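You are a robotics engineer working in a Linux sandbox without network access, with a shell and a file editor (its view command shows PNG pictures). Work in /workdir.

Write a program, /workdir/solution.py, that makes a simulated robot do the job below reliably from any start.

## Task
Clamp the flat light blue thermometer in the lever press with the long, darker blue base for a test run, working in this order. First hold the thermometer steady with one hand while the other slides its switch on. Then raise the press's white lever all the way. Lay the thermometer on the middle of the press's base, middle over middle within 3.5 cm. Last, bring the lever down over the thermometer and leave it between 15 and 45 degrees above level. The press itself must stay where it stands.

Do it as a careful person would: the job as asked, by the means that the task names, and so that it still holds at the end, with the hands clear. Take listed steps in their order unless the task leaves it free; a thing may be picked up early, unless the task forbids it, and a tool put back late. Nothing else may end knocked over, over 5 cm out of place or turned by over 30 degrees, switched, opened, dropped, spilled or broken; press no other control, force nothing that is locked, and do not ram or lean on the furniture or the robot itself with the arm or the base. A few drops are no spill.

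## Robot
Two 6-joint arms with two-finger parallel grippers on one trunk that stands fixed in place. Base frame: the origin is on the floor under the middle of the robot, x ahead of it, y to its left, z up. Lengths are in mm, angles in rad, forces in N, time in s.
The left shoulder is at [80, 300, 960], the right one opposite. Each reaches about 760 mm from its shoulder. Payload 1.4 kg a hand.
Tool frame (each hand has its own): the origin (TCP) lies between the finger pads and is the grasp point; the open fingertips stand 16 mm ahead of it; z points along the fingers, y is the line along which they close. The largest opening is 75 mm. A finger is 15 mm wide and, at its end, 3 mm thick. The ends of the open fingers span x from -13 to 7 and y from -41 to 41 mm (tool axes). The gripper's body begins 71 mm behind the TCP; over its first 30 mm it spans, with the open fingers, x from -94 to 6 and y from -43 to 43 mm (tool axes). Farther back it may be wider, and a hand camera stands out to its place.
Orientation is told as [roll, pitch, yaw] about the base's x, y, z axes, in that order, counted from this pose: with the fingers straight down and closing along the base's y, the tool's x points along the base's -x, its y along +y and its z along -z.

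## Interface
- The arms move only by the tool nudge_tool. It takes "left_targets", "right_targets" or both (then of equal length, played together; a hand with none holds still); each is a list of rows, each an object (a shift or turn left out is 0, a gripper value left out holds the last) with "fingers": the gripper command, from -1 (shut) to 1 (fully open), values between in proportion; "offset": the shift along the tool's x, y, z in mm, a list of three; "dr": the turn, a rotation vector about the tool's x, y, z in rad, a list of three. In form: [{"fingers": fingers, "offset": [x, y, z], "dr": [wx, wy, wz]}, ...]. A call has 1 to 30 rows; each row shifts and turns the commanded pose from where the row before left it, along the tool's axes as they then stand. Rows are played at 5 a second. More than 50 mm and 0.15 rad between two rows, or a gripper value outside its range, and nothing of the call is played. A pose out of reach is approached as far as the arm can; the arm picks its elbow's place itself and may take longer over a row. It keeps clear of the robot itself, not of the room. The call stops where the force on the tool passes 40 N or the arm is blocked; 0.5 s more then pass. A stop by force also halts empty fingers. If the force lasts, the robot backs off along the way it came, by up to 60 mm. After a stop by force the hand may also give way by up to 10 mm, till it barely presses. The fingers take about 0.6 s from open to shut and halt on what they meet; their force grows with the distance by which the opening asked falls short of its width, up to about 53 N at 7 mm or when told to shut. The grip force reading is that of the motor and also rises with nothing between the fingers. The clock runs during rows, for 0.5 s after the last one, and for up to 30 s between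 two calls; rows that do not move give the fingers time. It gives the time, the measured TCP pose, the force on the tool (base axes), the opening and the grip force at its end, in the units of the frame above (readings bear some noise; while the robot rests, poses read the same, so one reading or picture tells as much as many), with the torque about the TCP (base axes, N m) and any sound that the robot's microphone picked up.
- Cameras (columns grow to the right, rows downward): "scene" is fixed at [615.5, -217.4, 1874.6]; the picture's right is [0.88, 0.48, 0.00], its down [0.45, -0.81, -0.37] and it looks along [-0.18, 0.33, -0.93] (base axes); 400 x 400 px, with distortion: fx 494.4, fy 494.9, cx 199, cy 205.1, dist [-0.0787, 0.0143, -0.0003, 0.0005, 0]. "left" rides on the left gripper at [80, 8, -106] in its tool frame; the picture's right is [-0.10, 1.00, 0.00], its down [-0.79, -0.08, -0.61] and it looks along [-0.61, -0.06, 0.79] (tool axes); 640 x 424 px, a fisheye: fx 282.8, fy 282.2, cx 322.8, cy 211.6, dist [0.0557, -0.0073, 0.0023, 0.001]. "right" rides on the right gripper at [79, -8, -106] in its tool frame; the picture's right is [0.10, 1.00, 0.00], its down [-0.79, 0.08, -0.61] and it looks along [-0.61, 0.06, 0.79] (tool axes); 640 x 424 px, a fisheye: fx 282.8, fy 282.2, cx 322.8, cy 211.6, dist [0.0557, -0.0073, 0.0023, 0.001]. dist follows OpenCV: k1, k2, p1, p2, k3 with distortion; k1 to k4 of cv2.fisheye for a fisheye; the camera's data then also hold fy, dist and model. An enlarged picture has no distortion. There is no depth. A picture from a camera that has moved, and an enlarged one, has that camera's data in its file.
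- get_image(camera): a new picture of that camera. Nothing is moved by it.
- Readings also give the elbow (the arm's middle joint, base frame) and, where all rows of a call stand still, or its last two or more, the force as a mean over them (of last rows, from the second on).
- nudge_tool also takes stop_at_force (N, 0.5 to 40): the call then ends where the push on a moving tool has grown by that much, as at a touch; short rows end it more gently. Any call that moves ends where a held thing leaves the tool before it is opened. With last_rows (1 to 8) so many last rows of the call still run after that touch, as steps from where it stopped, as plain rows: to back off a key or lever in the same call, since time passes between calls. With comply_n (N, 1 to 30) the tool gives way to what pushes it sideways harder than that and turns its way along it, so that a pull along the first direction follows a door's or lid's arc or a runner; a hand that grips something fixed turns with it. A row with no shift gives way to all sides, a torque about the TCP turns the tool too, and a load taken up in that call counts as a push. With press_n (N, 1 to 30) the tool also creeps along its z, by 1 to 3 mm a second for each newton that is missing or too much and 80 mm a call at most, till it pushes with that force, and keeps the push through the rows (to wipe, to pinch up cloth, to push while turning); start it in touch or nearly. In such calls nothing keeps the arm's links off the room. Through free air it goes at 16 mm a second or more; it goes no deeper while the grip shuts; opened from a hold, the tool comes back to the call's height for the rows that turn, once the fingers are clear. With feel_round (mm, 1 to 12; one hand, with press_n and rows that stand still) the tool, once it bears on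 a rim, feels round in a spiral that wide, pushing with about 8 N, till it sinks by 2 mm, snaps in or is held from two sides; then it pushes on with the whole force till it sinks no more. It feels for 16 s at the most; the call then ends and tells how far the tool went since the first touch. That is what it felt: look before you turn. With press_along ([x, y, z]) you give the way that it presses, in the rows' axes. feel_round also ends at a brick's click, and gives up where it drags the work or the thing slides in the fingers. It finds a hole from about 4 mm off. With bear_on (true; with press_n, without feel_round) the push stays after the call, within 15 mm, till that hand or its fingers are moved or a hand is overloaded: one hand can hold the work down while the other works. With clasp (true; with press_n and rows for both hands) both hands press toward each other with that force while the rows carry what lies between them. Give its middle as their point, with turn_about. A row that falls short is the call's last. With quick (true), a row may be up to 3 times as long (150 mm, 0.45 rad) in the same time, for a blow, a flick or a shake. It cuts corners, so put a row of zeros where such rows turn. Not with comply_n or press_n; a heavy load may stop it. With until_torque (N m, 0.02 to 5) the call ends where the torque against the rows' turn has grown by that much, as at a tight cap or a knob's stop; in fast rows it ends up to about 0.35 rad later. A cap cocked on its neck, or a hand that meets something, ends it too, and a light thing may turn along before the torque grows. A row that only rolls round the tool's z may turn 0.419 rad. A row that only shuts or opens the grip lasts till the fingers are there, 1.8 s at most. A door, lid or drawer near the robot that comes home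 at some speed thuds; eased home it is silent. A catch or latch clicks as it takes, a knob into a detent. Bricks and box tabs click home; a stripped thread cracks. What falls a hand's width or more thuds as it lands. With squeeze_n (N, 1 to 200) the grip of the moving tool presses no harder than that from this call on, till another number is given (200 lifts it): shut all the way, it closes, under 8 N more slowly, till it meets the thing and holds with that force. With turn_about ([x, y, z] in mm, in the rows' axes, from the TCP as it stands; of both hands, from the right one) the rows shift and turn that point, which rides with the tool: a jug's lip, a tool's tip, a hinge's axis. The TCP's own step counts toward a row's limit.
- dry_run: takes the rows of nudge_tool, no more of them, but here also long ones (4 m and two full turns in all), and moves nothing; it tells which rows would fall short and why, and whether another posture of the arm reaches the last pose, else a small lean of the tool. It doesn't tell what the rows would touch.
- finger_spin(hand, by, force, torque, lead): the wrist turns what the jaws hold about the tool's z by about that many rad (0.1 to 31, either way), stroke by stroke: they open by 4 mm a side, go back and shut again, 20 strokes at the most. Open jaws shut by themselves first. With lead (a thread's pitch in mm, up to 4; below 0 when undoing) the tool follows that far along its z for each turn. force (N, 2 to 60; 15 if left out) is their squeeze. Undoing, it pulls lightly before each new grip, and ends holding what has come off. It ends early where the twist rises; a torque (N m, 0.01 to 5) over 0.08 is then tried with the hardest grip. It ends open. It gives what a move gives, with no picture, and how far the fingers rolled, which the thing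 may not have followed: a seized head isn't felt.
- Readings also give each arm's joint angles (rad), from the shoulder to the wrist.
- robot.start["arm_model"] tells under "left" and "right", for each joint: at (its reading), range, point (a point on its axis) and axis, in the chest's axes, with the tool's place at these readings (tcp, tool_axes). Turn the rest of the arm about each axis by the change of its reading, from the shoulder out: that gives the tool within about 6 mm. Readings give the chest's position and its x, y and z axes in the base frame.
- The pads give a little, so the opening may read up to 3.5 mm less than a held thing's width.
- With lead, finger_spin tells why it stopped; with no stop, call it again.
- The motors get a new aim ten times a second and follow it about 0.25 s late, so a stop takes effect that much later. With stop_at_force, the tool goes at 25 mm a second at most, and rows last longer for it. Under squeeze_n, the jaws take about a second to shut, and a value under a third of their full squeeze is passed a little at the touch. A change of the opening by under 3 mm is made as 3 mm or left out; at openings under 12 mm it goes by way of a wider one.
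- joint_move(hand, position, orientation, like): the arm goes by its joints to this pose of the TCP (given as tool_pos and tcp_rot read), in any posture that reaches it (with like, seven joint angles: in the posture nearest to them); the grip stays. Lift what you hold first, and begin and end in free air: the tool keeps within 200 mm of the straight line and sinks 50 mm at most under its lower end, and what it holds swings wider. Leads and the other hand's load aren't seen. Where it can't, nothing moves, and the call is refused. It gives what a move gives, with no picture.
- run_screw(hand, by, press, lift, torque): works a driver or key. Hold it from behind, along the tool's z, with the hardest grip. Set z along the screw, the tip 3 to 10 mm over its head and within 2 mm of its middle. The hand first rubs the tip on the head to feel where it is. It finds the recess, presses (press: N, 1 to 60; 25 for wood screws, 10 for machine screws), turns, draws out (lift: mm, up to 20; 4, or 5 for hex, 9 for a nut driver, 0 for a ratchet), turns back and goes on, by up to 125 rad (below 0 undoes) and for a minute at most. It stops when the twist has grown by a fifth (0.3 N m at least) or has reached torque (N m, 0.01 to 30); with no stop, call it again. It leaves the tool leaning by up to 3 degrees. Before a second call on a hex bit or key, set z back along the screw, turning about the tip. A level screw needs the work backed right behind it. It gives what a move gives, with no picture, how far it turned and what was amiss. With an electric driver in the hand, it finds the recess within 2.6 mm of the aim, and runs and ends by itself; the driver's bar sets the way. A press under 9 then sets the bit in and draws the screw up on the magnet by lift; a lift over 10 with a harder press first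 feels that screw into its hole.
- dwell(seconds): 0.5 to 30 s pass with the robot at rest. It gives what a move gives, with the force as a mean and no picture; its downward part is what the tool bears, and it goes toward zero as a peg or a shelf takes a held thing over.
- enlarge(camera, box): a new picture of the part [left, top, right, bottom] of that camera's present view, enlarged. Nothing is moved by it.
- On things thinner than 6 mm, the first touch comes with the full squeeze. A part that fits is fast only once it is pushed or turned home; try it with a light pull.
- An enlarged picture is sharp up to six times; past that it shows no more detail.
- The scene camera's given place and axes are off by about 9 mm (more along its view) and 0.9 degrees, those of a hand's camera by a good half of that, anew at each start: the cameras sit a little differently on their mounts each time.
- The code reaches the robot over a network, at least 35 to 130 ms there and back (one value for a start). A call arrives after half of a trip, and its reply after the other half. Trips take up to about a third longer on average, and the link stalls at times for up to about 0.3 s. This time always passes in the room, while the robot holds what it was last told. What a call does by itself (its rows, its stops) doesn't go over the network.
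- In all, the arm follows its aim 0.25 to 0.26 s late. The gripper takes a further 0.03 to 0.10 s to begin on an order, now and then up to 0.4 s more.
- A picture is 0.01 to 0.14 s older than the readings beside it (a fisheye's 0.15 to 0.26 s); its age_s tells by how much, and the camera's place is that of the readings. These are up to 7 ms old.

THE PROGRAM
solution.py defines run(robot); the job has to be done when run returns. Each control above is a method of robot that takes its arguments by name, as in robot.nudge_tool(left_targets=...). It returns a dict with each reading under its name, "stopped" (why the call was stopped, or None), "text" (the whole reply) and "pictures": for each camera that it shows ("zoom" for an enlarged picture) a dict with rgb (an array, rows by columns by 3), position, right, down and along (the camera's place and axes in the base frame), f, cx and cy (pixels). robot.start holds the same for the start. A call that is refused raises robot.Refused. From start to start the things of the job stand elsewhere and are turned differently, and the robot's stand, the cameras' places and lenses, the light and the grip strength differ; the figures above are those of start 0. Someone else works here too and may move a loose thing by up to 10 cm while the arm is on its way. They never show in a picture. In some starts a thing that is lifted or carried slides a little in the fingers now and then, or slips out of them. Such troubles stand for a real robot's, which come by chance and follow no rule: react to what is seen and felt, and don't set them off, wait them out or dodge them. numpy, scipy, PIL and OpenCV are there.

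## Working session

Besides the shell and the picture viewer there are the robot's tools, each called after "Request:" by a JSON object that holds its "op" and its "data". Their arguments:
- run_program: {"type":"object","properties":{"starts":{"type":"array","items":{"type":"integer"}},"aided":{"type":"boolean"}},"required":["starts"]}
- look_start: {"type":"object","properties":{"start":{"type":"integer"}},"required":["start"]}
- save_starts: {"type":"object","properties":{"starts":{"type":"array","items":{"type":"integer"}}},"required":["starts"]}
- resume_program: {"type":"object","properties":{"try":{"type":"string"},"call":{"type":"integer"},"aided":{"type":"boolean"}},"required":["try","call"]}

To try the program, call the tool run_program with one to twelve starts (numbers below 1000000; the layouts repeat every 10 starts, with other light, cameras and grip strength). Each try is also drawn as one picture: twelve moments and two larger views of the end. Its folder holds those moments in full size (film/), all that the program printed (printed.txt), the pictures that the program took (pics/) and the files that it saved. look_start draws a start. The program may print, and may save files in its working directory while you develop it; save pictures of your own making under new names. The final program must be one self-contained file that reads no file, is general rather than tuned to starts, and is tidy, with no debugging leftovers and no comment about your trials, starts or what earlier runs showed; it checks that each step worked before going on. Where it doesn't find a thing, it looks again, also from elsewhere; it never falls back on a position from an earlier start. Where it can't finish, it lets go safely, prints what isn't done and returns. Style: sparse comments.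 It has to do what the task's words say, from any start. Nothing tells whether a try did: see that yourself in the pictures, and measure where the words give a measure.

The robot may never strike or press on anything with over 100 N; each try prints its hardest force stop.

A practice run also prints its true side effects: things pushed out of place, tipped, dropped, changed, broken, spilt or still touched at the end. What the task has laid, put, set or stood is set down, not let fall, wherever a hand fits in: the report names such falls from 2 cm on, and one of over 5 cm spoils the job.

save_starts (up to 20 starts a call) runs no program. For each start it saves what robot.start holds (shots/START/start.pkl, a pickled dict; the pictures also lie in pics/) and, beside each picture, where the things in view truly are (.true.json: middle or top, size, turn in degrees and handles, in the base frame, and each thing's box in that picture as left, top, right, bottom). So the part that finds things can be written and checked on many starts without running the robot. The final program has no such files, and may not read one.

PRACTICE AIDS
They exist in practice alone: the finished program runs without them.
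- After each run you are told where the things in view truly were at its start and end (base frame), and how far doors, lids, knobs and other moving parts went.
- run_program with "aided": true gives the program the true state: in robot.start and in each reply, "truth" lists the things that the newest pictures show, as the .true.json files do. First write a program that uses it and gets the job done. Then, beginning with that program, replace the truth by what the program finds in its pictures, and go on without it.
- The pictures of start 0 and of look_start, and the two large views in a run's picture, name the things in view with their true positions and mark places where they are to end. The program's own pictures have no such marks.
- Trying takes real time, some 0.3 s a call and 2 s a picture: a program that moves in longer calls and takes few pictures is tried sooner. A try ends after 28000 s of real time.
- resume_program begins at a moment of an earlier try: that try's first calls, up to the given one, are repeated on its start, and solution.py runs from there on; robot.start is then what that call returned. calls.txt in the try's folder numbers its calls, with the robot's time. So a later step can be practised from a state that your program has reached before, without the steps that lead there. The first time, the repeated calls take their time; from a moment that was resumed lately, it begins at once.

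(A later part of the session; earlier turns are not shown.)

```bash
cd /workdir && wc -l src/*.py && cat src/g_job.py
```

```text
  167 src/a_base.py
  136 src/b_shape.py
  315 src/c_see.py
  224 src/d_move.py
  152 src/e_lever.py
  140 src/f_thermo.py
  452 src/g_job.py
 1586 total


# ---------------------------------------------------------------- the job

class Job(Body):
    SIZE = {'press': 150, 'thermometer': 75}

    def __init__(self, robot):
        super().__init__(robot)
        self.effort = self.last_view = self.home = None
        self.slid, self.goes_here = False, 0

    # Finding things

    def middle(self, kind):
        return place(self.world.thing(kind) @ shift(z=11 if kind == 'thermometer' else 25 + 40 * self.world.joint(kind)))

    def look(self, side, kind, radius=None, swing=rad(20)):
        w, loose = self.world, kind == 'thermometer' or radius is not None
        view = self.view(side, self.middle(kind), self.SIZE[kind])
        needed = 0.52 if kind == 'press' else 0.66 if side == 'scene' else 0.55
        seen = w.see(view, kind, radius or (130 if loose else 15), swing if loose else rad(4), needed)
        if seen and kind == 'thermometer':
            self.last_view = view
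        return seen and (kind == 'thermometer' or not loose or w.see_lever(view))

    def inspect(self, side, kind, radius=None, swing=rad(20)):
        """Look at a thing with a hand's camera, from up to three places."""
        towards, lean, spin = grid(rad(np.arange(0, 360, 20)), rad([30, 45, 60]), rad([-90, -45, 0, 45, 90]))
        T = pose(p=self.middle(kind)) @ leaning(towards, lean, spin) @ shift(z=-130)
        q, ok = self.arms[side].solve(T)
        ok &= (self.room(side, q, 75, other=self.balls(OTHER[side])) > 25) & (q[:, 2] > 0.4)
        cost = norm(q - self.q(side)) - 0.01 * (T @ shift(80, 0, -106))[:, 2, 3]
        seen = False
        for _ in range(3):
            if ok.any() and not seen:
                i = np.where(ok, cost, np.inf).argmin()
                self.travel(side, T[i])
                seen = self.look(side, kind, radius, swing)
                ok &= norm(q - q[i]) > 0.9
        self.park(side)
        return seen

    def places(self, kind):
        """The likeliest places of a thing in a new whole scene picture, then in the first one."""
        w = self.world
        for fresh in (True, False):
            w.x[THING[kind]] = [550, 0, 0, w.x[LEVER]] if kind == 'press' else [550, 0, 0, 0, 0, 0]
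            view = self.view('scene') if fresh else View(self.robot.start['pictures']['scene'])
            yield from [guess[THING[kind]] for guess in w.search(view, kind, w.x, 400, rad(np.arange(0, 360, 4)))]

    def locate(self, kind):
        """Find a thing from above or, failing that, with the hands' cameras."""
        w, swing = self.world, np.pi if kind == 'thermometer' else rad(20)
        for side in SIDES:
            self.park(side)
        tried = [w.x[THING[kind]]] if w.x[THING[kind]].any() else []
        if tried and self.look('scene', kind, 30, swing):
            return
        for guess in self.places(kind):
            tried.append(guess)
            w.loosen(kind, guess)
            if self.look('scene', kind, 30, swing):
                return
        for guess in tried[:3]:
            w.loosen(kind, guess)
            for side in SIDES[::1 if guess[1] > 0 else -1]:
                if self.inspect(side, kind, 170, np.pi):
                    return
        w.loosen(kind, tried[0])
        raise Failed(f'the {kind} was not found')

    def survey(self):
        w, pictures = self.world, self.robot.start['pictures']
        for side in SIDES:
            w.see_fingers(View(pictures[side], side, self.arms[side], self.reading(side)), self.gap(side))
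            raised = shift(10, 0, 150) @ pose(p=place(self.tool(side))) @ leaning(0, rad(25))
            self.rest[side] = self.arms[side].solve(raised)[0]
        self.send({side: [self.arms[side].solve(shift(z=70) @ self.tool(side))[0], self.rest[side]] for side in SIDES})
        for kind in THING:
            self.locate(kind)
        self.bare = w.bare_counter(self.view('scene'))
        for side in SIDES:
            self.inspect(side, 'press', 35, rad(8))
        self.locate('thermometer')
        self.home = place(w.thing('press'))
        corners = np.vstack([carry(w.thing('press'), vec(*grid([-100, 100], [-40, 40]), 0)),
                             carry(w.thing('thermometer'), vec(*grid([-55, 55], [-22, 22]), 0))])
        self.front, self.back = corners[:, 0].min(), corners[:, 0].max() + 15
        say('SURVEY', truth())

    def park(self, side):
        if norm(self.q(side) - self.rest[side]) > 0.15:
            self.travel(side, self.arms[side].tool(self.rest[side]), self.gap(side))
        if np.abs(self.aim[side] - self.reading(side)).max() > rad(1):
            self.adrift.add(side)
        self.restate(side)

    def let_go(self, side, gap=None, back=0, up=0):
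        """Ease off, open and withdraw."""
        if np.abs(self.led(side) - self.q(side)).max() > rad(2):
            self.send({side: [self.q(side)]}, 0.6)
        self.restate(side)
        if gap:
            self.fingers(side, gap)
        self.line(side, shift(z=up) @ self.tool(side) @ shift(z=-back))

    # The thermometer

    def straddle(self, side, G, gap):
        """Bring the open fingers around the thermometer, looking for it at each stage of the way."""
        w, arm = self.world, self.arms[side]

        def target():
            if np.isinf(reach(self, side, w.thing('thermometer')[None], (G[None], np.zeros(1)), gap, -3)[1]):
                raise Failed('the thermometer no longer lies as planned')
            return w.thing('thermometer') @ G

        def in_place(T, within):
            seen = self.look(side, 'thermometer')
            miss = inv(T) @ w.thing('thermometer') @ G
            return seen, norm(place(miss)) < within and norm(rotvec(miss)) < rad(within)

        far = shift(z=HOVER) @ target() @ shift(z=-45)
        q, ok = arm.solve(far)
        known = ok and self.room(side, q, gap, other=self.balls(OTHER[side])) > 5
        if known:
            self.travel(side, far, gap)
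            known = self.look(side, 'thermometer')
        for _ in range(4):
            T = target()
            self.travel(side, shift(z=HOVER) @ T, gap)
            seen, still = in_place(T, 9)
            if not (seen or known):
                break
            if still:
                T = target()
                self.line(side, shift(z=HOVER / 2) @ T)
                self.line(side, T)
                self.settle(side, T)
                if in_place(T, 5)[1]:
                    say('  straddle', side, place(inv(w.thing('thermometer')) @ self.tool(side)) - place(G), rel(self, side, G))
                    return
                self.let_go(side, up=HOVER)
            known = False
        raise Failed('the thermometer was not where the fingers went')

    def grasp(self, side, G):
        self.park(OTHER[side])
        self.straddle(side, G, BODY_GAP)
        self.fingers(side, 0, 30)
        say('  grasp', self.gap(side), truth())
        if not 38 < self.gap(side) < 47:
            raise Failed('the grip missed the thermometer')

    def move_thermometer(self, side, G, goal):
        w = self.world
        say('LEG', side, show(G), place(goal), deg(heading(goal)))
        goal = inv(w.thing('press')) @ goal
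        try:
            self.grasp(side, G)
            start, floor = w.thing('thermometer'), w.top + G[2, 3]
            way = carry_way(self, side, G, start, w.thing('press') @ goal)
            if way is None:
                raise Failed('no free way for the thermometer')
            if not self.convey(side, way, THERMOMETER_WEIGHT) or self.gap(side) < 36:
                w.put(self.tool(side) @ inv(G))
                self.fingers(side, 0, 30)
                if self.gap(side) < 36:
                    raise Failed('the thermometer slipped out of the fingers')
                self.line(side, shift(z=floor - self.tool(side)[2, 3]) @ self.tool(side), 0.15)
                raise Failed('the hand was held up with the thermometer')
            w.put(self.tool(side) @ inv(G), True)
            if self.look(side, 'thermometer', 30):
                T, tool = w.thing('thermometer'), self.tool(side)
                G = pose((turn(z=-heading(T)) @ tool)[:3, :3], place(inv(T) @ tool))
            say('  hover', self.gap(side), show(G), truth())
            if goal[2, 3] > 5:
                self.look('scene', 'press', 30)
                self.look(side, 'press')
            T = w.thing('press') @ goal @ G
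            self.settle(side, shift(z=9) @ T)
            self.line(side, shift(z=-2) @ T, 0.15)
            w.put(w.thing('press') @ goal, True)
        finally:
            self.let_go(side, BODY_GAP, up=HOVER)
        if not self.look(side, 'thermometer'):
            self.locate('thermometer')
        say('  down', place(inv(w.thing('press') @ goal) @ w.thing('thermometer')), truth())

    def slide_switch(self, holder, H, P):
        """One hand holds the far end; the other pinches the switch toward the body's side."""
        w, side = self.world, OTHER[holder]
        say('SWITCH', holder, show(H), show(P))
        try:
            self.grasp(holder, H)
            try:
                self.straddle(side, P, PINCH_GAP)
                self.fingers(side, 0, 3)
                say('  touch', self.gap(side), truth())
                along = pose(p=-0.4 * SWITCH_WAY * w.thing('thermometer')[:3, 1]) @ self.tool(side)
                for force in (24, 36, 50):
                    self.send({side: [self.arms[side].solve(along)[0]]}, gaps={side: 0}, rest=9, squeeze_n=force)
                    say('  pinch', force, self.gap(side), truth(self, side))
                    if self.gap(side) < 29.5:
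                        break
                self.slid = self.gap(side) < 33
            finally:
                self.let_go(side, PINCH_GAP, up=HOVER)
            self.park(side)
        finally:
            self.let_go(holder, BODY_GAP, up=HOVER)
        self.locate('thermometer')
        say('  display', w.display_contrast(self.last_view), truth())

    def is_on(self):
        if self.slid and self.world.display_contrast(self.last_view) > 0.25:
            self.world.switch = SWITCH_WAY
        return self.world.switch > 0

    def switch_on(self):
        leg, grips = plan_switch(self, 2 * self.goes_here)
        self.goes_here = 0 if leg else self.goes_here + 1
        if leg:
            self.move_thermometer(*leg)
        else:
            self.slide_switch(*grips)

    def is_laid(self, within=26):
        T = inv(self.world.thing('press')) @ self.world.thing('thermometer')
        return norm(place(T @ shift(z=11))[:2]) < within and abs(T[2, 3] - BASE_TOP - 2) < 9 and T[2, 2] > np.cos(rad(14))

    def lay(self):
        self.move_thermometer(*plan_leg(self, *beds(self)))
        for kind in THING:
            self.locate(kind)

    # The lever

    def approach(self, side, local, gap, free_standing=False):
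        """Bring the hand to a pose on the press, looking as it comes nearer."""
        w, arm, seen = self.world, self.arms[side], False
        for back in (65, 30):
            T = w.thing('press') @ local @ shift(z=-back)
            q, ok = arm.solve(T)
            if back == 30 or ok and self.room(side, q, gap, other=self.balls(OTHER[side])) > 0:
                self.travel(side, T, gap)
                seen |= self.look(side, 'press')
        say('  approach', side, seen)
        if free_standing and not seen:
            raise Failed('the holding hand did not see the press')
        T = w.thing('press') @ local
        if not (self.line(side, T) and self.settle(side, T)):
            say('  miss', place(inv(w.thing('press')) @ self.tool(side)) - place(local), deg(self.led(side) - self.q(side)))
            raise Failed(f'the {side} hand did not get to the press')

    def push(self, side, q, force, at):
        return q + (1 + FLEX) * self.arms[side].wind_up(q, force, at)

    def tip(self, side):
        T = self.tool(side)
        return carry(T, fingertip(T)[None])[0]

    def hold_down(self, side, H, weight):
        """Rest the shut fingers on the base and bear on it."""
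        self.approach(side, shift(z=3) @ H, 0, True)
        self.line(side, shift(z=-8) @ self.tool(side), 0.2)
        touch = self.tip(side)
        bears = self.send({side: [self.push(side, self.q(side), -weight * EZ, touch)]}, 0.6)
        say('  hold', carry(inv(self.world.thing('press')), np.array([touch, self.tip(side)])).ravel(), self.state[side + '_ft_force'], truth())
        if not bears or self.tip(side)[2] < self.world.top + 6 or norm(self.tip(side) - touch) > 14:
            raise Failed('the holding hand found no footing on the base')

    def footing(self, side):
        """Where on the base the holding hand's camera sees its fingers."""
        w = self.world
        known = w.x.copy(), w.P.copy()
        w.P[THING['press'], THING['press']] += np.square([7, 7, 0.04, 0.08])
        self.look(side, 'press')
        seat = carry(inv(w.thing('press')), self.tip(side)[None])[0]
        w.x, w.P = known
        return seat

    def lead_lever(self, plan):
        """Take the gripped lever round in small steps, with the force it needs and the holding hand's answer."""
        w, holder, lifter, sign = self.world, plan.holder, OTHER[plan.holder], plan.style.sign
        press, angle = w.thing('press'), w.joint('press')
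        axes, arm, efforts = press[:3, :3], self.arms[lifter], np.arange(0, 29, 0.25)
        G = inv(press @ lever_frame(angle)) @ self.tool(lifter)
        held, spot, seat = self.q(holder), self.tip(holder), self.footing(holder)
        effort, lead, stuck, extra = max((self.effort or 0) - 6, 2), rad(1.5), 0, 5
        try:
            for _ in range(120):
                ahead = angle + sign * lead
                point, force = lever_load(ahead, plan.style)
                q, now = arm.solve(press @ lever_frame(np.array([ahead, angle])) @ G)[0]
                wound = efforts[:, None] * (self.push(lifter, q, axes @ force, carry(press, point[None])[0]) - q)
                pulls = q + wound + arm.drag(q, wound) * np.clip((q - now) / rad(0.4), -1, 1)
                braces = self.push(holder, held, answer(efforts[:, None] * force, plan.weight, plan.friction) @ axes.T, spot)
                allowed = (strain(arm, now, pulls - now) < 1.05) & (efforts * norm(force) < MOST_FORCE)
                allowed &= apart(coarse(arm, pulls, 20), coarse(self.arms[holder], braces, 0)) > -6
                near_stop = sign > 0 and angle > LEVER_UP - rad(6)
                if near_stop:
                    allowed &= efforts < (self.effort or 15) + extra
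                most = efforts[np.logical_and.accumulate(allowed)].max(initial=0)
                effort = min(effort, most)
                if not self.send({holder: [braces[round(4 * effort)]], lifter: [pulls[round(4 * effort)]]}, 0.2):
                    raise Failed('the arms were stopped at the lever')
                drift = (self.tip(holder) - spot) @ axes
                p = carry(inv(press), place(self.tool(lifter))[None])[0] - drift * [sign * drift[0] > 0, 1, 0] - HINGE
                was, angle = angle, np.arctan2(p[2], -p[0]) - np.arctan2(G[2, 3], -G[0, 3])
                w.x[LEVER] = angle
                astray = carry(inv(lever_frame(angle)), (p + HINGE)[None])[0] - place(G)
                gain = deg(sign * (angle - was))
                # To the arms, a sliding press feels like a turning lever.
                risky = not stands(point, 1.3 * effort * force, seat, answer(1.3 * effort * force, plan.weight, plan.friction))
                slip = self.footing(holder) - seat if risky and gain > 0.5 else np.zeros(3)
                say(step(self, lifter, effort, most, angle, astray, drift, press, G, slip))
                if norm(drift[:2]) > 8 or abs(drift[2]) > 7 or norm(astray) > 15 or 9 < abs(slip[0]) < 21 or self.gap(lifter) < 8:
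                    raise Failed('the press or the grip gave way')
                stuck = stuck + 1 if gain < 0.5 else 0
                if gain > 1.5:
                    self.effort, extra = effort, 1.5
                elif stuck and effort > (self.effort or 12) and not near_stop:
                    self.effort = effort
                if sign * (plan.end - angle) < rad(1.5 if plan.end < LEVER_UP - 0.01 else -1.5):
                    return
                if stuck > (1 if near_stop else 3) and effort >= most:
                    if near_stop:
                        return
                    raise Failed('the lever did not give')
                # Whatever gives way, a soft arm follows it far: so the force grows slowly.
                notch = min(2, 12 / norm(place(arm.tool(q + wound[4]) - arm.tool(q))))
                effort = max(effort + notch * (1 if stuck else np.clip((deg(lead) - gain - 0.5) / 2, -1, 0.75)), 0)
                lead = rad(np.clip(min(gain + 1.2, deg(sign * (plan.end - angle))), 1.5, 2.5 if abs(slip[0]) > 3 else 4))
        finally:
            say(flush())
            self.send({holder: [self.push(holder, self.q(holder), -0.5 * plan.weight * EZ, spot)], lifter: [self.q(lifter)]}, 0.5)

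    def withdraw(self, side, gap, up):
        """Let go of the press and back off as far as there is room."""
        arm, backs = self.arms[side], np.arange(65, 30, -10)
        q, ok = arm.solve(shift(z=up) @ self.tool(side) @ shift(z=-backs))
        ok &= self.room(side, q, gap or 0, other=self.balls(OTHER[side])) > -5
        self.let_go(side, gap, backs[ok].max(initial=35), up)

    def put_back(self):
        """If the press has slid, drag it back with fingers that bear on its base."""
        w = self.world
        way = (self.home - place(w.thing('press'))) * [1, 1, 0]
        if norm(way) < 10:
            return
        style = Style(-np.sign(dot(way, w.thing('press')[:3, 0])), 0, [-66, -54])
        options = [(min(weight, 20) - tight - 0.1 * abs(H[1, 3]), min(weight, 20), side, H) for side in SIDES
                   for H, _, weight, friction, _, tight in zip(*holds(self, side, [w.joint('press')], style)) if friction > 0.3]
        if not options:
            return
        _, weight, side, H = max(options, key=lambda option: option[0])
        say('PUT BACK', way, side, weight, truth())
        try:
            self.hold_down(side, H, weight)
            T, start, along, gone, pull = self.tool(side), self.tip(side), unit(way), 0, 0.25
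            while pull < 0.6 and gone < min(norm(way), 24) - 4:
                q = self.arms[side].solve(pose(p=(gone + 3) * along) @ T)[0]
                if not self.send({side: [self.push(side, q, weight * (pull * along - EZ), start + gone * along)]}, 0.3):
                    break
                gone, before = dot(self.tip(side) - start, along), gone
                pull += 0.003 if gone > before + 1.5 else 0.03
                say('  drag', pull, gone, truth())
        finally:
            self.withdraw(side, None, 8)
        self.locate('press')
        self.look('scene', 'thermometer', 30)
        say('  BACK', self.home - place(w.thing('press')), truth())

    def stroke(self, goal):
        w = self.world
        for side in SIDES:
            self.park(side)
        self.put_back()
        plan = plan_stroke(self, w.joint('press'), goal, 20 if self.effort is None else self.effort + 6)
        lifter = OTHER[plan.holder]
        say('STROKE', deg(w.joint('press')), plan_stroke.info, 'gz', plan.grip[:3, 2], 'hz', plan.hold[:3, 2])
        try:
            self.hold_down(plan.holder, plan.hold, plan.weight)
            try:
                self.approach(lifter, lever_frame(w.joint('press')) @ plan.grip, LEVER_GAP)
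                self.fingers(lifter, 0, (18 + 12 * abs(plan.grip[1, 1])) / np.cos(plan.style.slant))
                say('  grip', self.gap(lifter), truth())
                if not 9 < self.gap(lifter) < 27:
                    raise Failed('the grip missed the lever')
                self.lead_lever(plan)
            finally:
                self.withdraw(lifter, LEVER_GAP, 0)
                w.P[THING['press'], THING['press']] += np.square([5, 5, 0.05, 0.06])
                self.look(plan.holder, 'press')
                self.park(lifter)
        finally:
            self.withdraw(plan.holder, None, 8)
        self.locate('press')
        self.look('scene', 'thermometer', 30)
        say('  END', deg(w.joint('press')), truth())

    def is_raised(self):
        return self.world.joint('press') > LEVER_UP - rad(2.5)

    def is_lowered(self):
        return rad(21) < self.world.joint('press') < rad(40)

    # The whole

    def until(self, done, attempt, tries):
        trouble, lost = 'it made no headway', False
        for left in range(tries, -1, -1):
            try:
                for kind in THING if lost else ():
                    self.locate(kind)
                lost = False
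                if done():
                    self.setbacks = 0
                    return
                if left:
                    attempt()
            except (Failed, self.robot.Refused) as failure:
                trouble, lost = failure, True
                say('FAILED', failure, truth())
                self.setbacks += 1
        raise Failed(trouble)


def run(robot):
    job = Job(robot)
    steps = [('switching the thermometer on', job.is_on, job.switch_on),
             ('raising the lever', job.is_raised, lambda: job.stroke(LEVER_UP)),
             ('laying the thermometer on the base', job.is_laid, job.lay),
             ('lowering the lever', job.is_lowered, lambda: job.stroke(rad(32)))]
    to_do = steps[:]
    try:
        job.survey()
        for _ in range(2):
            while to_do:
                job.until(*to_do[0][1:], 12)
                to_do.pop(0)
            to_do = steps[1:]
            job.locate('thermometer')
            if job.is_laid(33):
                say('FINAL', truth())
                return
        raise Failed('the thermometer has left the middle of the base')
    except (Failed, robot.Refused) as failure:
        print(f"Not done: {', '.join(name for name, _, _ in to_do)} ({failure}).")
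    say('FINAL', truth())
```

```bash
cd /workdir && cat src/e_lever.py src/f_thermo.py
```

```text
# ---------------------------------------------------------------- planning the lever

GRIP_RADIUS, LEVER_GAP, PRESS_WEIGHT, COUNTER_FRICTION, MOST_FORCE = 171, 46, 7, 0.2, 32
EFFORTS = np.arange(4, 31, 2.0)
# slant: how far the force on the lever may be turned from its arc toward the vertical; spots: where the base is held
Style = namedtuple('Style', 'sign slant spots')
STYLES = [Style(1, 0, [-76, -66, -54, -40]), Style(1, rad(25), [-70, -56, -40, -24]), Style(1, rad(40), [-70, -56]),
          Style(-1, rad(33), [-74, -58]), Style(-1, rad(22), [-58, -50]), Style(-1, rad(10), [31, 38])]
Stroke = namedtuple('Stroke', 'holder hold weight friction grip style end')


def strain(arm, q, lead):
    """Above 1, leading the joints by this much is more than the arm allows."""
    T, pts, axes = arm.chain(q)
    swing = (lead[..., None] * axes).sum(-2)
    way = (lead[..., None] * np.cross(axes, place(T)[..., None, :] - pts)).sum(-2)
    within = (arm.room(q + lead) > 0.03) & ((q + lead)[..., 2] > 0.25)
    return np.where(within, np.maximum(norm(way) / 185, norm(swing) / rad(36)), 9)


def lever_load(angle, style):
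    """Grip point, and the force there for each newton along the arc."""
    L = lever_frame(angle)
    slant = np.clip(np.minimum(angle, 1.6 * (LEVER_UP - angle)) if style.sign > 0 else angle, 0, style.slant)
    return place(L @ shift(-GRIP_RADIUS)), style.sign * (L[..., :3, 2] - np.tan(slant)[..., None] * L[..., :3, 0])


def answer(force, weight, friction):
    """The holding hand's force: down, and against the lever's level force as far as its friction allows."""
    return vec(-np.clip(0.8 * force[..., 0], -friction * weight, friction * weight), 0, -weight)


def stands(point, force, spot, brace):
    """Whether the press neither tips nor slides under the two hands' forces."""
    total = force + brace - PRESS_WEIGHT * EZ
    moment = np.cross(point, force) + np.cross(spot, brace)
    load = -total[..., 2]
    push = np.hypot(total[..., 0], moment[..., 2] / 100)
    return (np.abs(moment[..., 0]) < 30 * load) & (np.abs(moment[..., 1]) < 88 * load) & (push < COUNTER_FRICTION * load)


def fingertip(T):
    """The lowest point of the shut fingers, in the tool frame."""
    slope = -T[..., 2, 0]
    return vec(-3 + 8 * np.clip(slope / 0.15, -1, 1), 3 * np.clip(-T[..., 2, 1] / 0.15, -1, 1), 16)


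def holds(body, side, angles, style):
    """Ways to hold the base down: pose, joint angles (at rest, bearing, bracing), weight, friction, efforts allowed, cost."""
    arm, press = body.arms[side], body.world.thing('press')
    x, y, towards, lean, spin = grid(style.spots, np.arange(-21, 22, 7), rad(np.arange(0, 360, 15)),
                                     rad([10, 18, 25, 32, 38, 48, 54, 60]), rad([-115, -90, -60, -30, 0, 30, 60, 90, 115]))
    spot, R = vec(x, y, BASE_TOP), leaning(towards, lean, spin)
    T = pose(p=spot) @ R @ pose(p=-fingertip(R))
    q, ok = arm.solve(press @ T)
    keep = ok & (q[:, 2] > 0.5) & arm.solve(press @ T @ shift(z=-40))[1]
    T, q, spot, towards, lean, spin = (v[keep] for v in (T, q, spot, towards, lean, spin))
    friction = np.where(lean < rad(40), 0.55, 0.15)  # leaning further, the fingers touch with their smooth sides
    down, across = (arm.wind_up(q, f, carry(press, spot)) for f in (-EZ, -style.sign * press[:3, 0]))
    weight = np.zeros(len(q))
    for newtons in range(8, 33):
        worst = np.maximum(strain(arm, q, newtons * down), strain(arm, q, newtons * (down + friction[:, None] * across)))
        weight[(worst < 0.98) & (newtons * np.hypot(1, friction) < MOST_FORCE + 1)] = newtons
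    effort, free = np.zeros((len(q), len(angles))), np.zeros(len(q), bool)
    hovering = arm.solve(shift(z=2) @ press @ T)[0]
    for k in np.argsort(angles):
        point, force = lever_load(angles[k], style)
        force = EFFORTS[:, None] * force
        able = stands(point, force, spot[:, None], answer(force, weight[:, None], friction[:, None]))
        i = np.flatnonzero(~free & able.any(1))
        free[i] = body.room(side, hovering[i], 0, body.scene(angles[k])) > 0
        effort[:, k] = (able * EFFORTS).max(1) * free
    tight = np.zeros(len(q))
    tight[free] = 0.3 * np.maximum(10 - body.room(side, hovering[free], 0, {'thermometer': body.scene()['thermometer']}), 0)
    rank = effort.sum(1) / np.maximum((effort > 0).sum(1), 1) + 0.1 * weight - 0.5 * np.abs(q[:, 4]) - tight + body.whim(len(q))
    order = np.argsort(-rank)
    order = order[effort[order].max(1) > 0]
    kinds = vec(spot[:, 0], np.round(towards / rad(30)), np.round(spin / rad(60)), friction, np.minimum((effort == 0).sum(1), 2))
    best = order[np.sort(np.unique(kinds[order], axis=0, return_index=True)[1])][:350]
    T, q, weight, friction, effort, tight, down, across = (v[best] for v in (T, q, weight, friction, effort, tight, down, across))
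    leads = weight[:, None, None] * np.stack([down, down + friction[:, None] * across], 1)
    return T, q[:, None] + (1 + FLEX) * np.pad(leads, ((0, 0), (1, 0), (0, 0))), weight, friction, effort, tight


def lever_grips(body, side, angles, style, needed):
    """Grips on the lever; at each angle their joint angles (at rest, pulling), effort allowed and awkwardness."""
    arm, press = body.arms[side], body.world.thing('press')
    roll, pitch, flip = grid(rad(np.arange(-180, 180, 15)), rad(np.arange(-60, 91, 15)), [0, np.pi])
    G = shift(-GRIP_RADIUS) @ turn(x=roll) @ turn(y=-pitch) @ pose(DOWN) @ turn(z=flip) @ shift(5, 0, -1)
    T = press @ lever_frame(angles) @ G[:, None]
    q, ok = arm.solve(T)
    back, back_ok = arm.solve(T @ shift(z=-35))
    ok &= back_ok & (q[..., 2] > 0.5)
    for k, angle in enumerate(angles):
        i, scene = np.flatnonzero(ok[:, k]), body.scene(angle)
        ok[i, k] = np.minimum(body.room(side, q[i, k], LEVER_GAP, scene), body.room(side, back[i, k], LEVER_GAP, scene)) > 1
    G, q, roll, ok = (v[ok.any(1)] for v in (G, q, roll, ok))
    point, force = lever_load(angles, style)
    lead = arm.wind_up(q, force @ press[:3, :3].T, carry(press, point))
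    rate = (arm.solve(press @ lever_frame(angles + 0.01 * style.sign) @ G[:, None])[0] - q) / 0.01
    drag = arm.drag(q, 14 * lead) * np.sign(rate)
    loss = dot(drag * STIFFNESS, rate) * 1000 / GRIP_RADIUS
    effort = np.max([newtons * (strain(arm, q, newtons * lead + 2 * drag) < 1) for newtons in EFFORTS], 0)
    effort = np.minimum(effort, MOST_FORCE / norm(force))
    twist = np.where(np.abs(np.cos(roll)) < 0.1, 1, 2.5 * np.sin(roll) ** 2)  # a grip across the corners rolls the press
    awkward = 0.12 * loss + 6 * np.maximum(np.abs(q[..., 4]) - 1, 0) + (twist + 2 * body.whim(len(G)))[:, None]
    pulling = q + drag + (1 + FLEX) * np.minimum(effort, needed)[..., None] * lead
    return G, q, pulling, (effort - 0.15 * loss) * ok, awkward


def plan_stroke(body, start, end, needed):
    """The first of up to three strokes that take the lever from start to end with the most force in hand."""
    angles = np.linspace(start, end, max(2, int(np.ceil(abs(end - start) / rad(10.5))) + 1))
    options = {}
    for holder, style in [(side, style) for side in SIDES for style in STYLES if style.sign * (end - start) > 0]:
        lifter = OTHER[holder]
        G, ql, pulling, lifted, awkward = lever_grips(body, lifter, angles, style, needed)
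        g, k = np.nonzero(lifted > 0)
        if not len(g):
            continue
        lifting = arm_balls(body.arms[lifter], ql[g, k], LEVER_GAP)
        aims = [coarse(body.arms[lifter], q[g, k], 20) for q in (ql, pulling)]
        jumps = np.abs(np.diff(ql, axis=1)).max(-1) > rad(45)
        for H, qh, weight, friction, held, tight in zip(*holds(body, holder, angles, style)):
            space = np.full(lifted.shape, -1.0)
            # The robot also keeps the arms' aims apart, and these lie far beyond the hands.
            space[g, k] = np.min([apart(lifting, arm_balls(body.arms[holder], qh[0], 0))]
                                 + [apart(aim, coarse(body.arms[holder], q, 0)) for aim, q in zip(aims, qh[1:])], 0)
            power = np.minimum(lifted, 1.15 * held)
            value = np.minimum(power, needed) + np.minimum(power, 0.75 * needed) + 0.25 * np.minimum(held, needed + 5)
            value += 0.1 * lifted + 0.15 * np.minimum(space, 20) - awkward - tight
            value[(space < 0) | (power <= 0)] = -np.inf
            for i in range(len(angles)):
                for j in range(i + 1, len(angles)):
                    least = np.where(jumps[:, i:j].any(1), -np.inf, value[:, i:j + 1].min(1))
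                    if least.max() > options.get((i, j), (-np.inf,))[0]:
                        options[i, j] = least.max(), Stroke(holder, H, weight, friction, G[least.argmax()], style, angles[j]), (lifted[least.argmax(), i:j + 1].min(), held[i:j + 1].min()), awkward[least.argmax(), i:j + 1].max(), space[least.argmax(), i:j + 1].min()
    last = len(angles) - 1
    cuts = [(0, last)] + [(0, i, last) for i in range(1, last)]
    cuts += [(0, i, j, last) for i in range(1, last) for j in range(i + 1, last)]

    def worth(cut):
        values = [options.get(part, (-30,))[0] for part in zip(cut, cut[1:])]
        return min(values) + 0.2 * np.mean(values) - 2 * len(values) - 100 * (cut[:2] not in options)

    cut = max(cuts, key=worth)
    if cut[:2] not in options:
        raise Failed('the lever is out of reach for two hands')
    plan_stroke.info = ' '.join(f'[{deg(angles[j]):.0f}{o[1].holder[0]} l{o[2][0]:.0f} h{o[2][1]:.0f} a{o[3]:.1f} s{o[4]:.0f} W{o[1].weight:.0f}{"+" if o[1].friction > .3 else "-"} sl{deg(o[1].style.slant):.0f}]' if o else '[none]' for i, j in zip(cut, cut[1:]) for o in [options.get((i, j))])
    return options[cut[:2]][1]


# ---------------------------------------------------------------- planning the thermometer

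BODY_GAP, PINCH_GAP, CARRY_HEIGHT, HOVER, LEG_COST, THERMOMETER_WEIGHT = 60, 56, 18, 30, 2.0, 0.9


def grasps(along=(-30, 0, 16, 33)):
    """Grips across the thermometer's width, in its own frame, and their costs."""
    x, roll, pitch, flip = grid(along, rad([-10, 0, 10]), rad(np.arange(-45, 46, 15)), [0, np.pi])
    F = turn(x=roll) @ turn(y=pitch) @ pose(DOWN) @ turn(z=flip) @ shift(4, 0, -9)
    balls = hand_balls(BODY_GAP)[PADS]
    lowest = (carry(F, balls[:, :3])[..., 2] - balls[:, 3]).min(-1)
    G = shift(x, 0, np.where(roll, -0.5, 2) - lowest) @ F
    grazing = np.maximum(0.4 - unit(place(G @ shift(80, 0, -106)) - [0, 0, 22])[:, 2], 0)
    return G, 0.8 * pitch ** 2 + np.abs(x) / 70 + 5 * np.abs(roll) + 3 * grazing


def pinches():
    """Rolled grips with one finger low at the body's side and the other's tip behind the switch."""
    pitch, flip = grid(rad(np.arange(-50, 51, 5)), [0, np.pi])
    F = turn(x=rad(25)) @ turn(y=pitch) @ pose(DOWN) @ turn(z=flip)
    corners = carry(F, vec([6, -11], np.cos(flip)[:, None] * PINCH_GAP / 2, 16))
    low, middle = corners[np.arange(len(F)), corners[..., 2].argmin(1)], corners.mean(1)
    x = middle[:, 0] + 0.6 * np.minimum(np.abs(pitch) / rad(30), 1) * (low[:, 0] - middle[:, 0])
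    return shift(-35 - x, 19.5 - low[:, 1], 26.5 - low[:, 2]) @ F, 1.5 * pitch ** 2


def reach(body, side, X, grips, gap, margin=0):
    """Joint angles and cost of each grip with the thermometer at each of the poses X."""
    arm, T = body.arms[side], X[:, None] @ grips[0]
    q, ok = arm.solve(T)
    ok &= arm.solve(shift(z=HOVER + 6) @ T)[1] & (q[..., 2] > 0.25)
    room = body.room(side, q[ok], gap, {'press': body.scene()['press']}, touch=['counter'])
    awkward = 2 * np.maximum(0.7 - q[ok, 2], 0) + 4 * np.maximum(0.35 - arm.room(q[ok]), 0) + 0.3 * q[ok, 4] ** 2
    cost = np.full(ok.shape, np.inf)
    cost[ok] = np.where(room > margin, awkward + np.maximum(1 - room / 20, 0), np.inf)
    return q, cost + grips[1] + 0.5 * body.whim(len(grips[1]))


def switch_options(body, X):
    """For each pose the cost of working the switch there, with the holding hand and the two grips."""
    hold, pinch = grasps([33]), pinches()
    hands = [(carry(G, hand_balls(gap)[:, :3]) + [500, 0, 1000], hand_balls(gap)[:, 3])
             for G, gap in ((hold[0][:, None], 44), (pinch[0][None], PINCH_GAP))]
    space = apart(*hands)
    pair = np.where(space > 0, np.maximum(1 - space / 15, 0), np.inf)
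    best = [(np.inf,)] * len(X)
    for holder in SIDES:
        qh, ch = reach(body, holder, X, hold, BODY_GAP)
        qp, cp = reach(body, OTHER[holder], X, pinch, PINCH_GAP)
        total = ch[:, :, None] + cp[:, None] + pair
        for i in np.flatnonzero(np.isfinite(total).any((1, 2))):
            h, p = np.unravel_index(total[i].argmin(), pair.shape)
            arms = arm_balls(body.arms[holder], qh[i, h], 44), arm_balls(body.arms[OTHER[holder]], qp[i, p], PINCH_GAP)
            if total[i, h, p] < best[i][0] and apart(*arms) > 0:
                best[i] = (total[i, h, p], holder, hold[0][h], pinch[0][p])
    return best


def work_spots(body):
    """Free places on the counter for the thermometer, and their costs."""
    x, y, a = grid(np.arange(body.front + 15, body.back, 22), np.arange(-330, 331, 33), rad(np.arange(0, 360, 20)))
    X = shift(x, y, body.world.top) @ turn(z=a)
    points = carry(X, FOOTPRINT)
    cells = [np.clip((points[..., k] - MAP[k].min()) // 5, 0, MAP[k].shape[k] - 1).astype(int) for k in (0, 1)]
    free = 5 * cv2.distanceTransform(np.uint8(body.bare), cv2.DIST_L2, 5)[cells[0], cells[1]].min(1) - 11
    gap = distance(*body.scene(0)['press'], points).min(1) - 11
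    ok = (points[..., 0].min(1) > body.front - 15) & (points[..., 0].max(1) < body.back) & (gap > 30)
    cost = 2.5 * np.maximum(1 - gap / 110, 0) + 10 * np.maximum(1 - free / 25, 0) + np.maximum(body.front + 50 - x, 0) / 100
    return X[ok], cost[ok]


def beds(body):
    """Places on the middle of the press's base: flat across it if may be, else resting on its ring."""
    a = rad(np.arange(0, 360, 10))
    across = np.abs(np.sin(a))
    flat = across > 0.85
    x, z = np.where(flat, 35 - 49 / np.maximum(across, 0.85), -10), np.where(flat, 0, 4)
    return body.world.thing('press') @ shift(x, 0, BASE_TOP + z) @ turn(z=a), np.where(flat, 6 * (1 - across), 7)


def carry_way(body, side, G, start, goal):
    """Joint angles that carry the thermometer low and level from start to goal, or None."""
    arm, press, rng = body.arms[side], body.scene()['press'], body.rng
    first, last = (np.r_[place(T)[:2], 80 * heading(T)] for T in (start, goal))
    ends = np.tile([first, last], (300, 1, 1))
    ends[:, 1, 2] = first[2] + 80 * wrap((last - first)[2] / 80)
    ends[3::4, 1, 2] -= 160 * np.pi * np.sign(ends[0, 1, 2] - first[2])
    ways = np.array([[1, 0], [0.8, 0.2], [0.2, 0.8], [0, 1]]) @ ends
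    ways[:, 1:3] += np.linspace(0, 1, 300)[:, None, None] * (rng.normal(0, 80, (300, 1, 3)) + rng.normal(0, 45, (300, 2, 3)))
    x, y, a = np.array([resample(way, 24) for way in ways]).transpose(2, 0, 1)
    X = shift(x, y, max(start[2, 3], goal[2, 3]) + CARRY_HEIGHT) @ turn(z=a / 80)
    q, ok = arm.solve(X @ G)
    ok = ok.all(1) & (np.abs(np.diff(q, axis=1)).max((1, 2)) < 0.6) & (x.min(1) > min(body.front, first[0]) - 10)
    X, q, points = X[ok], q[ok], carry(X[ok], FOOTPRINT)
    room = np.minimum(body.room(side, q, 44, {'press': press}) + 2, distance(*press, points).min(-1) - 13)
    room = np.minimum(room, np.maximum(body.back, points[:, :1, :, 0].max(-1)) + 5 - points[..., 0].max(-1))
    cost = norm(np.diff(ways[ok], axis=1)).sum(1) - 15 * np.minimum(room, 15).mean(1)
    free = np.flatnonzero(room.min(1) > 0)
    return q[free[cost[free].argmin()]] if len(free) else None


def plan_leg(body, goals, goal_cost, stay=np.inf):
    """Hand, grip and place of the first of up to three moves to the cheapest goal; None if staying is cheaper."""
    spots, spot_cost = work_spots(body)
    start, grips = body.world.thing('thermometer'), grasps()
    X, end = np.concatenate([goals, spots]), np.r_[goal_cost, np.full(len(spots), np.inf)]
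    options = {side: reach(body, side, np.concatenate([start[None], X]), grips, BODY_GAP) for side in SIDES}
    cost = np.hstack([options[side][1] for side in SIDES])
    q = np.hstack([options[side][0] for side in SIDES])
    value = end
    for _ in range(2):
        onward = (cost[1:] + (cost[1:] + value[:, None]).min(0)).min(1) + LEG_COST
        value = np.minimum(end, onward + np.r_[np.full(len(goals), np.inf), 0.5 * spot_cost])
    total = cost[0] + cost[1:] + value[:, None] + LEG_COST + 0.15 * norm(q[1:] - q[0])
    total[norm(q[1:] - q[0]) < 0.15] += 3
    for _ in range(40):
        i, j = np.unravel_index(total.argmin(), total.shape)
        if total[i, j] >= stay:
            break
        side, G = SIDES[j // len(grips[0])], grips[0][j % len(grips[0])]
        if carry_way(body, side, G, start, X[i]) is not None:
            plan_leg.info = total[i, j], cost[0, j], cost[1 + i, j], value[i], i < len(goals)
            return side, G, X[i]
        total[i, j] = np.inf
        total[i] += 0.3
        total[:, j] += 0.3
    if np.isinf(stay):
        raise Failed('the thermometer is out of reach')
    return None


def plan_switch(body, handicap):
    """A move that brings the thermometer to a better place, or else None, and the grips for switching it here."""
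    here, = switch_options(body, body.world.thing('thermometer')[None])
    spots, cost = work_spots(body)
    cost = cost + [option[0] for option in switch_options(body, spots)]
    best = np.argsort(cost)[:150]
    return plan_leg(body, spots[best], cost[best], here[0] + handicap), here[1:]
```

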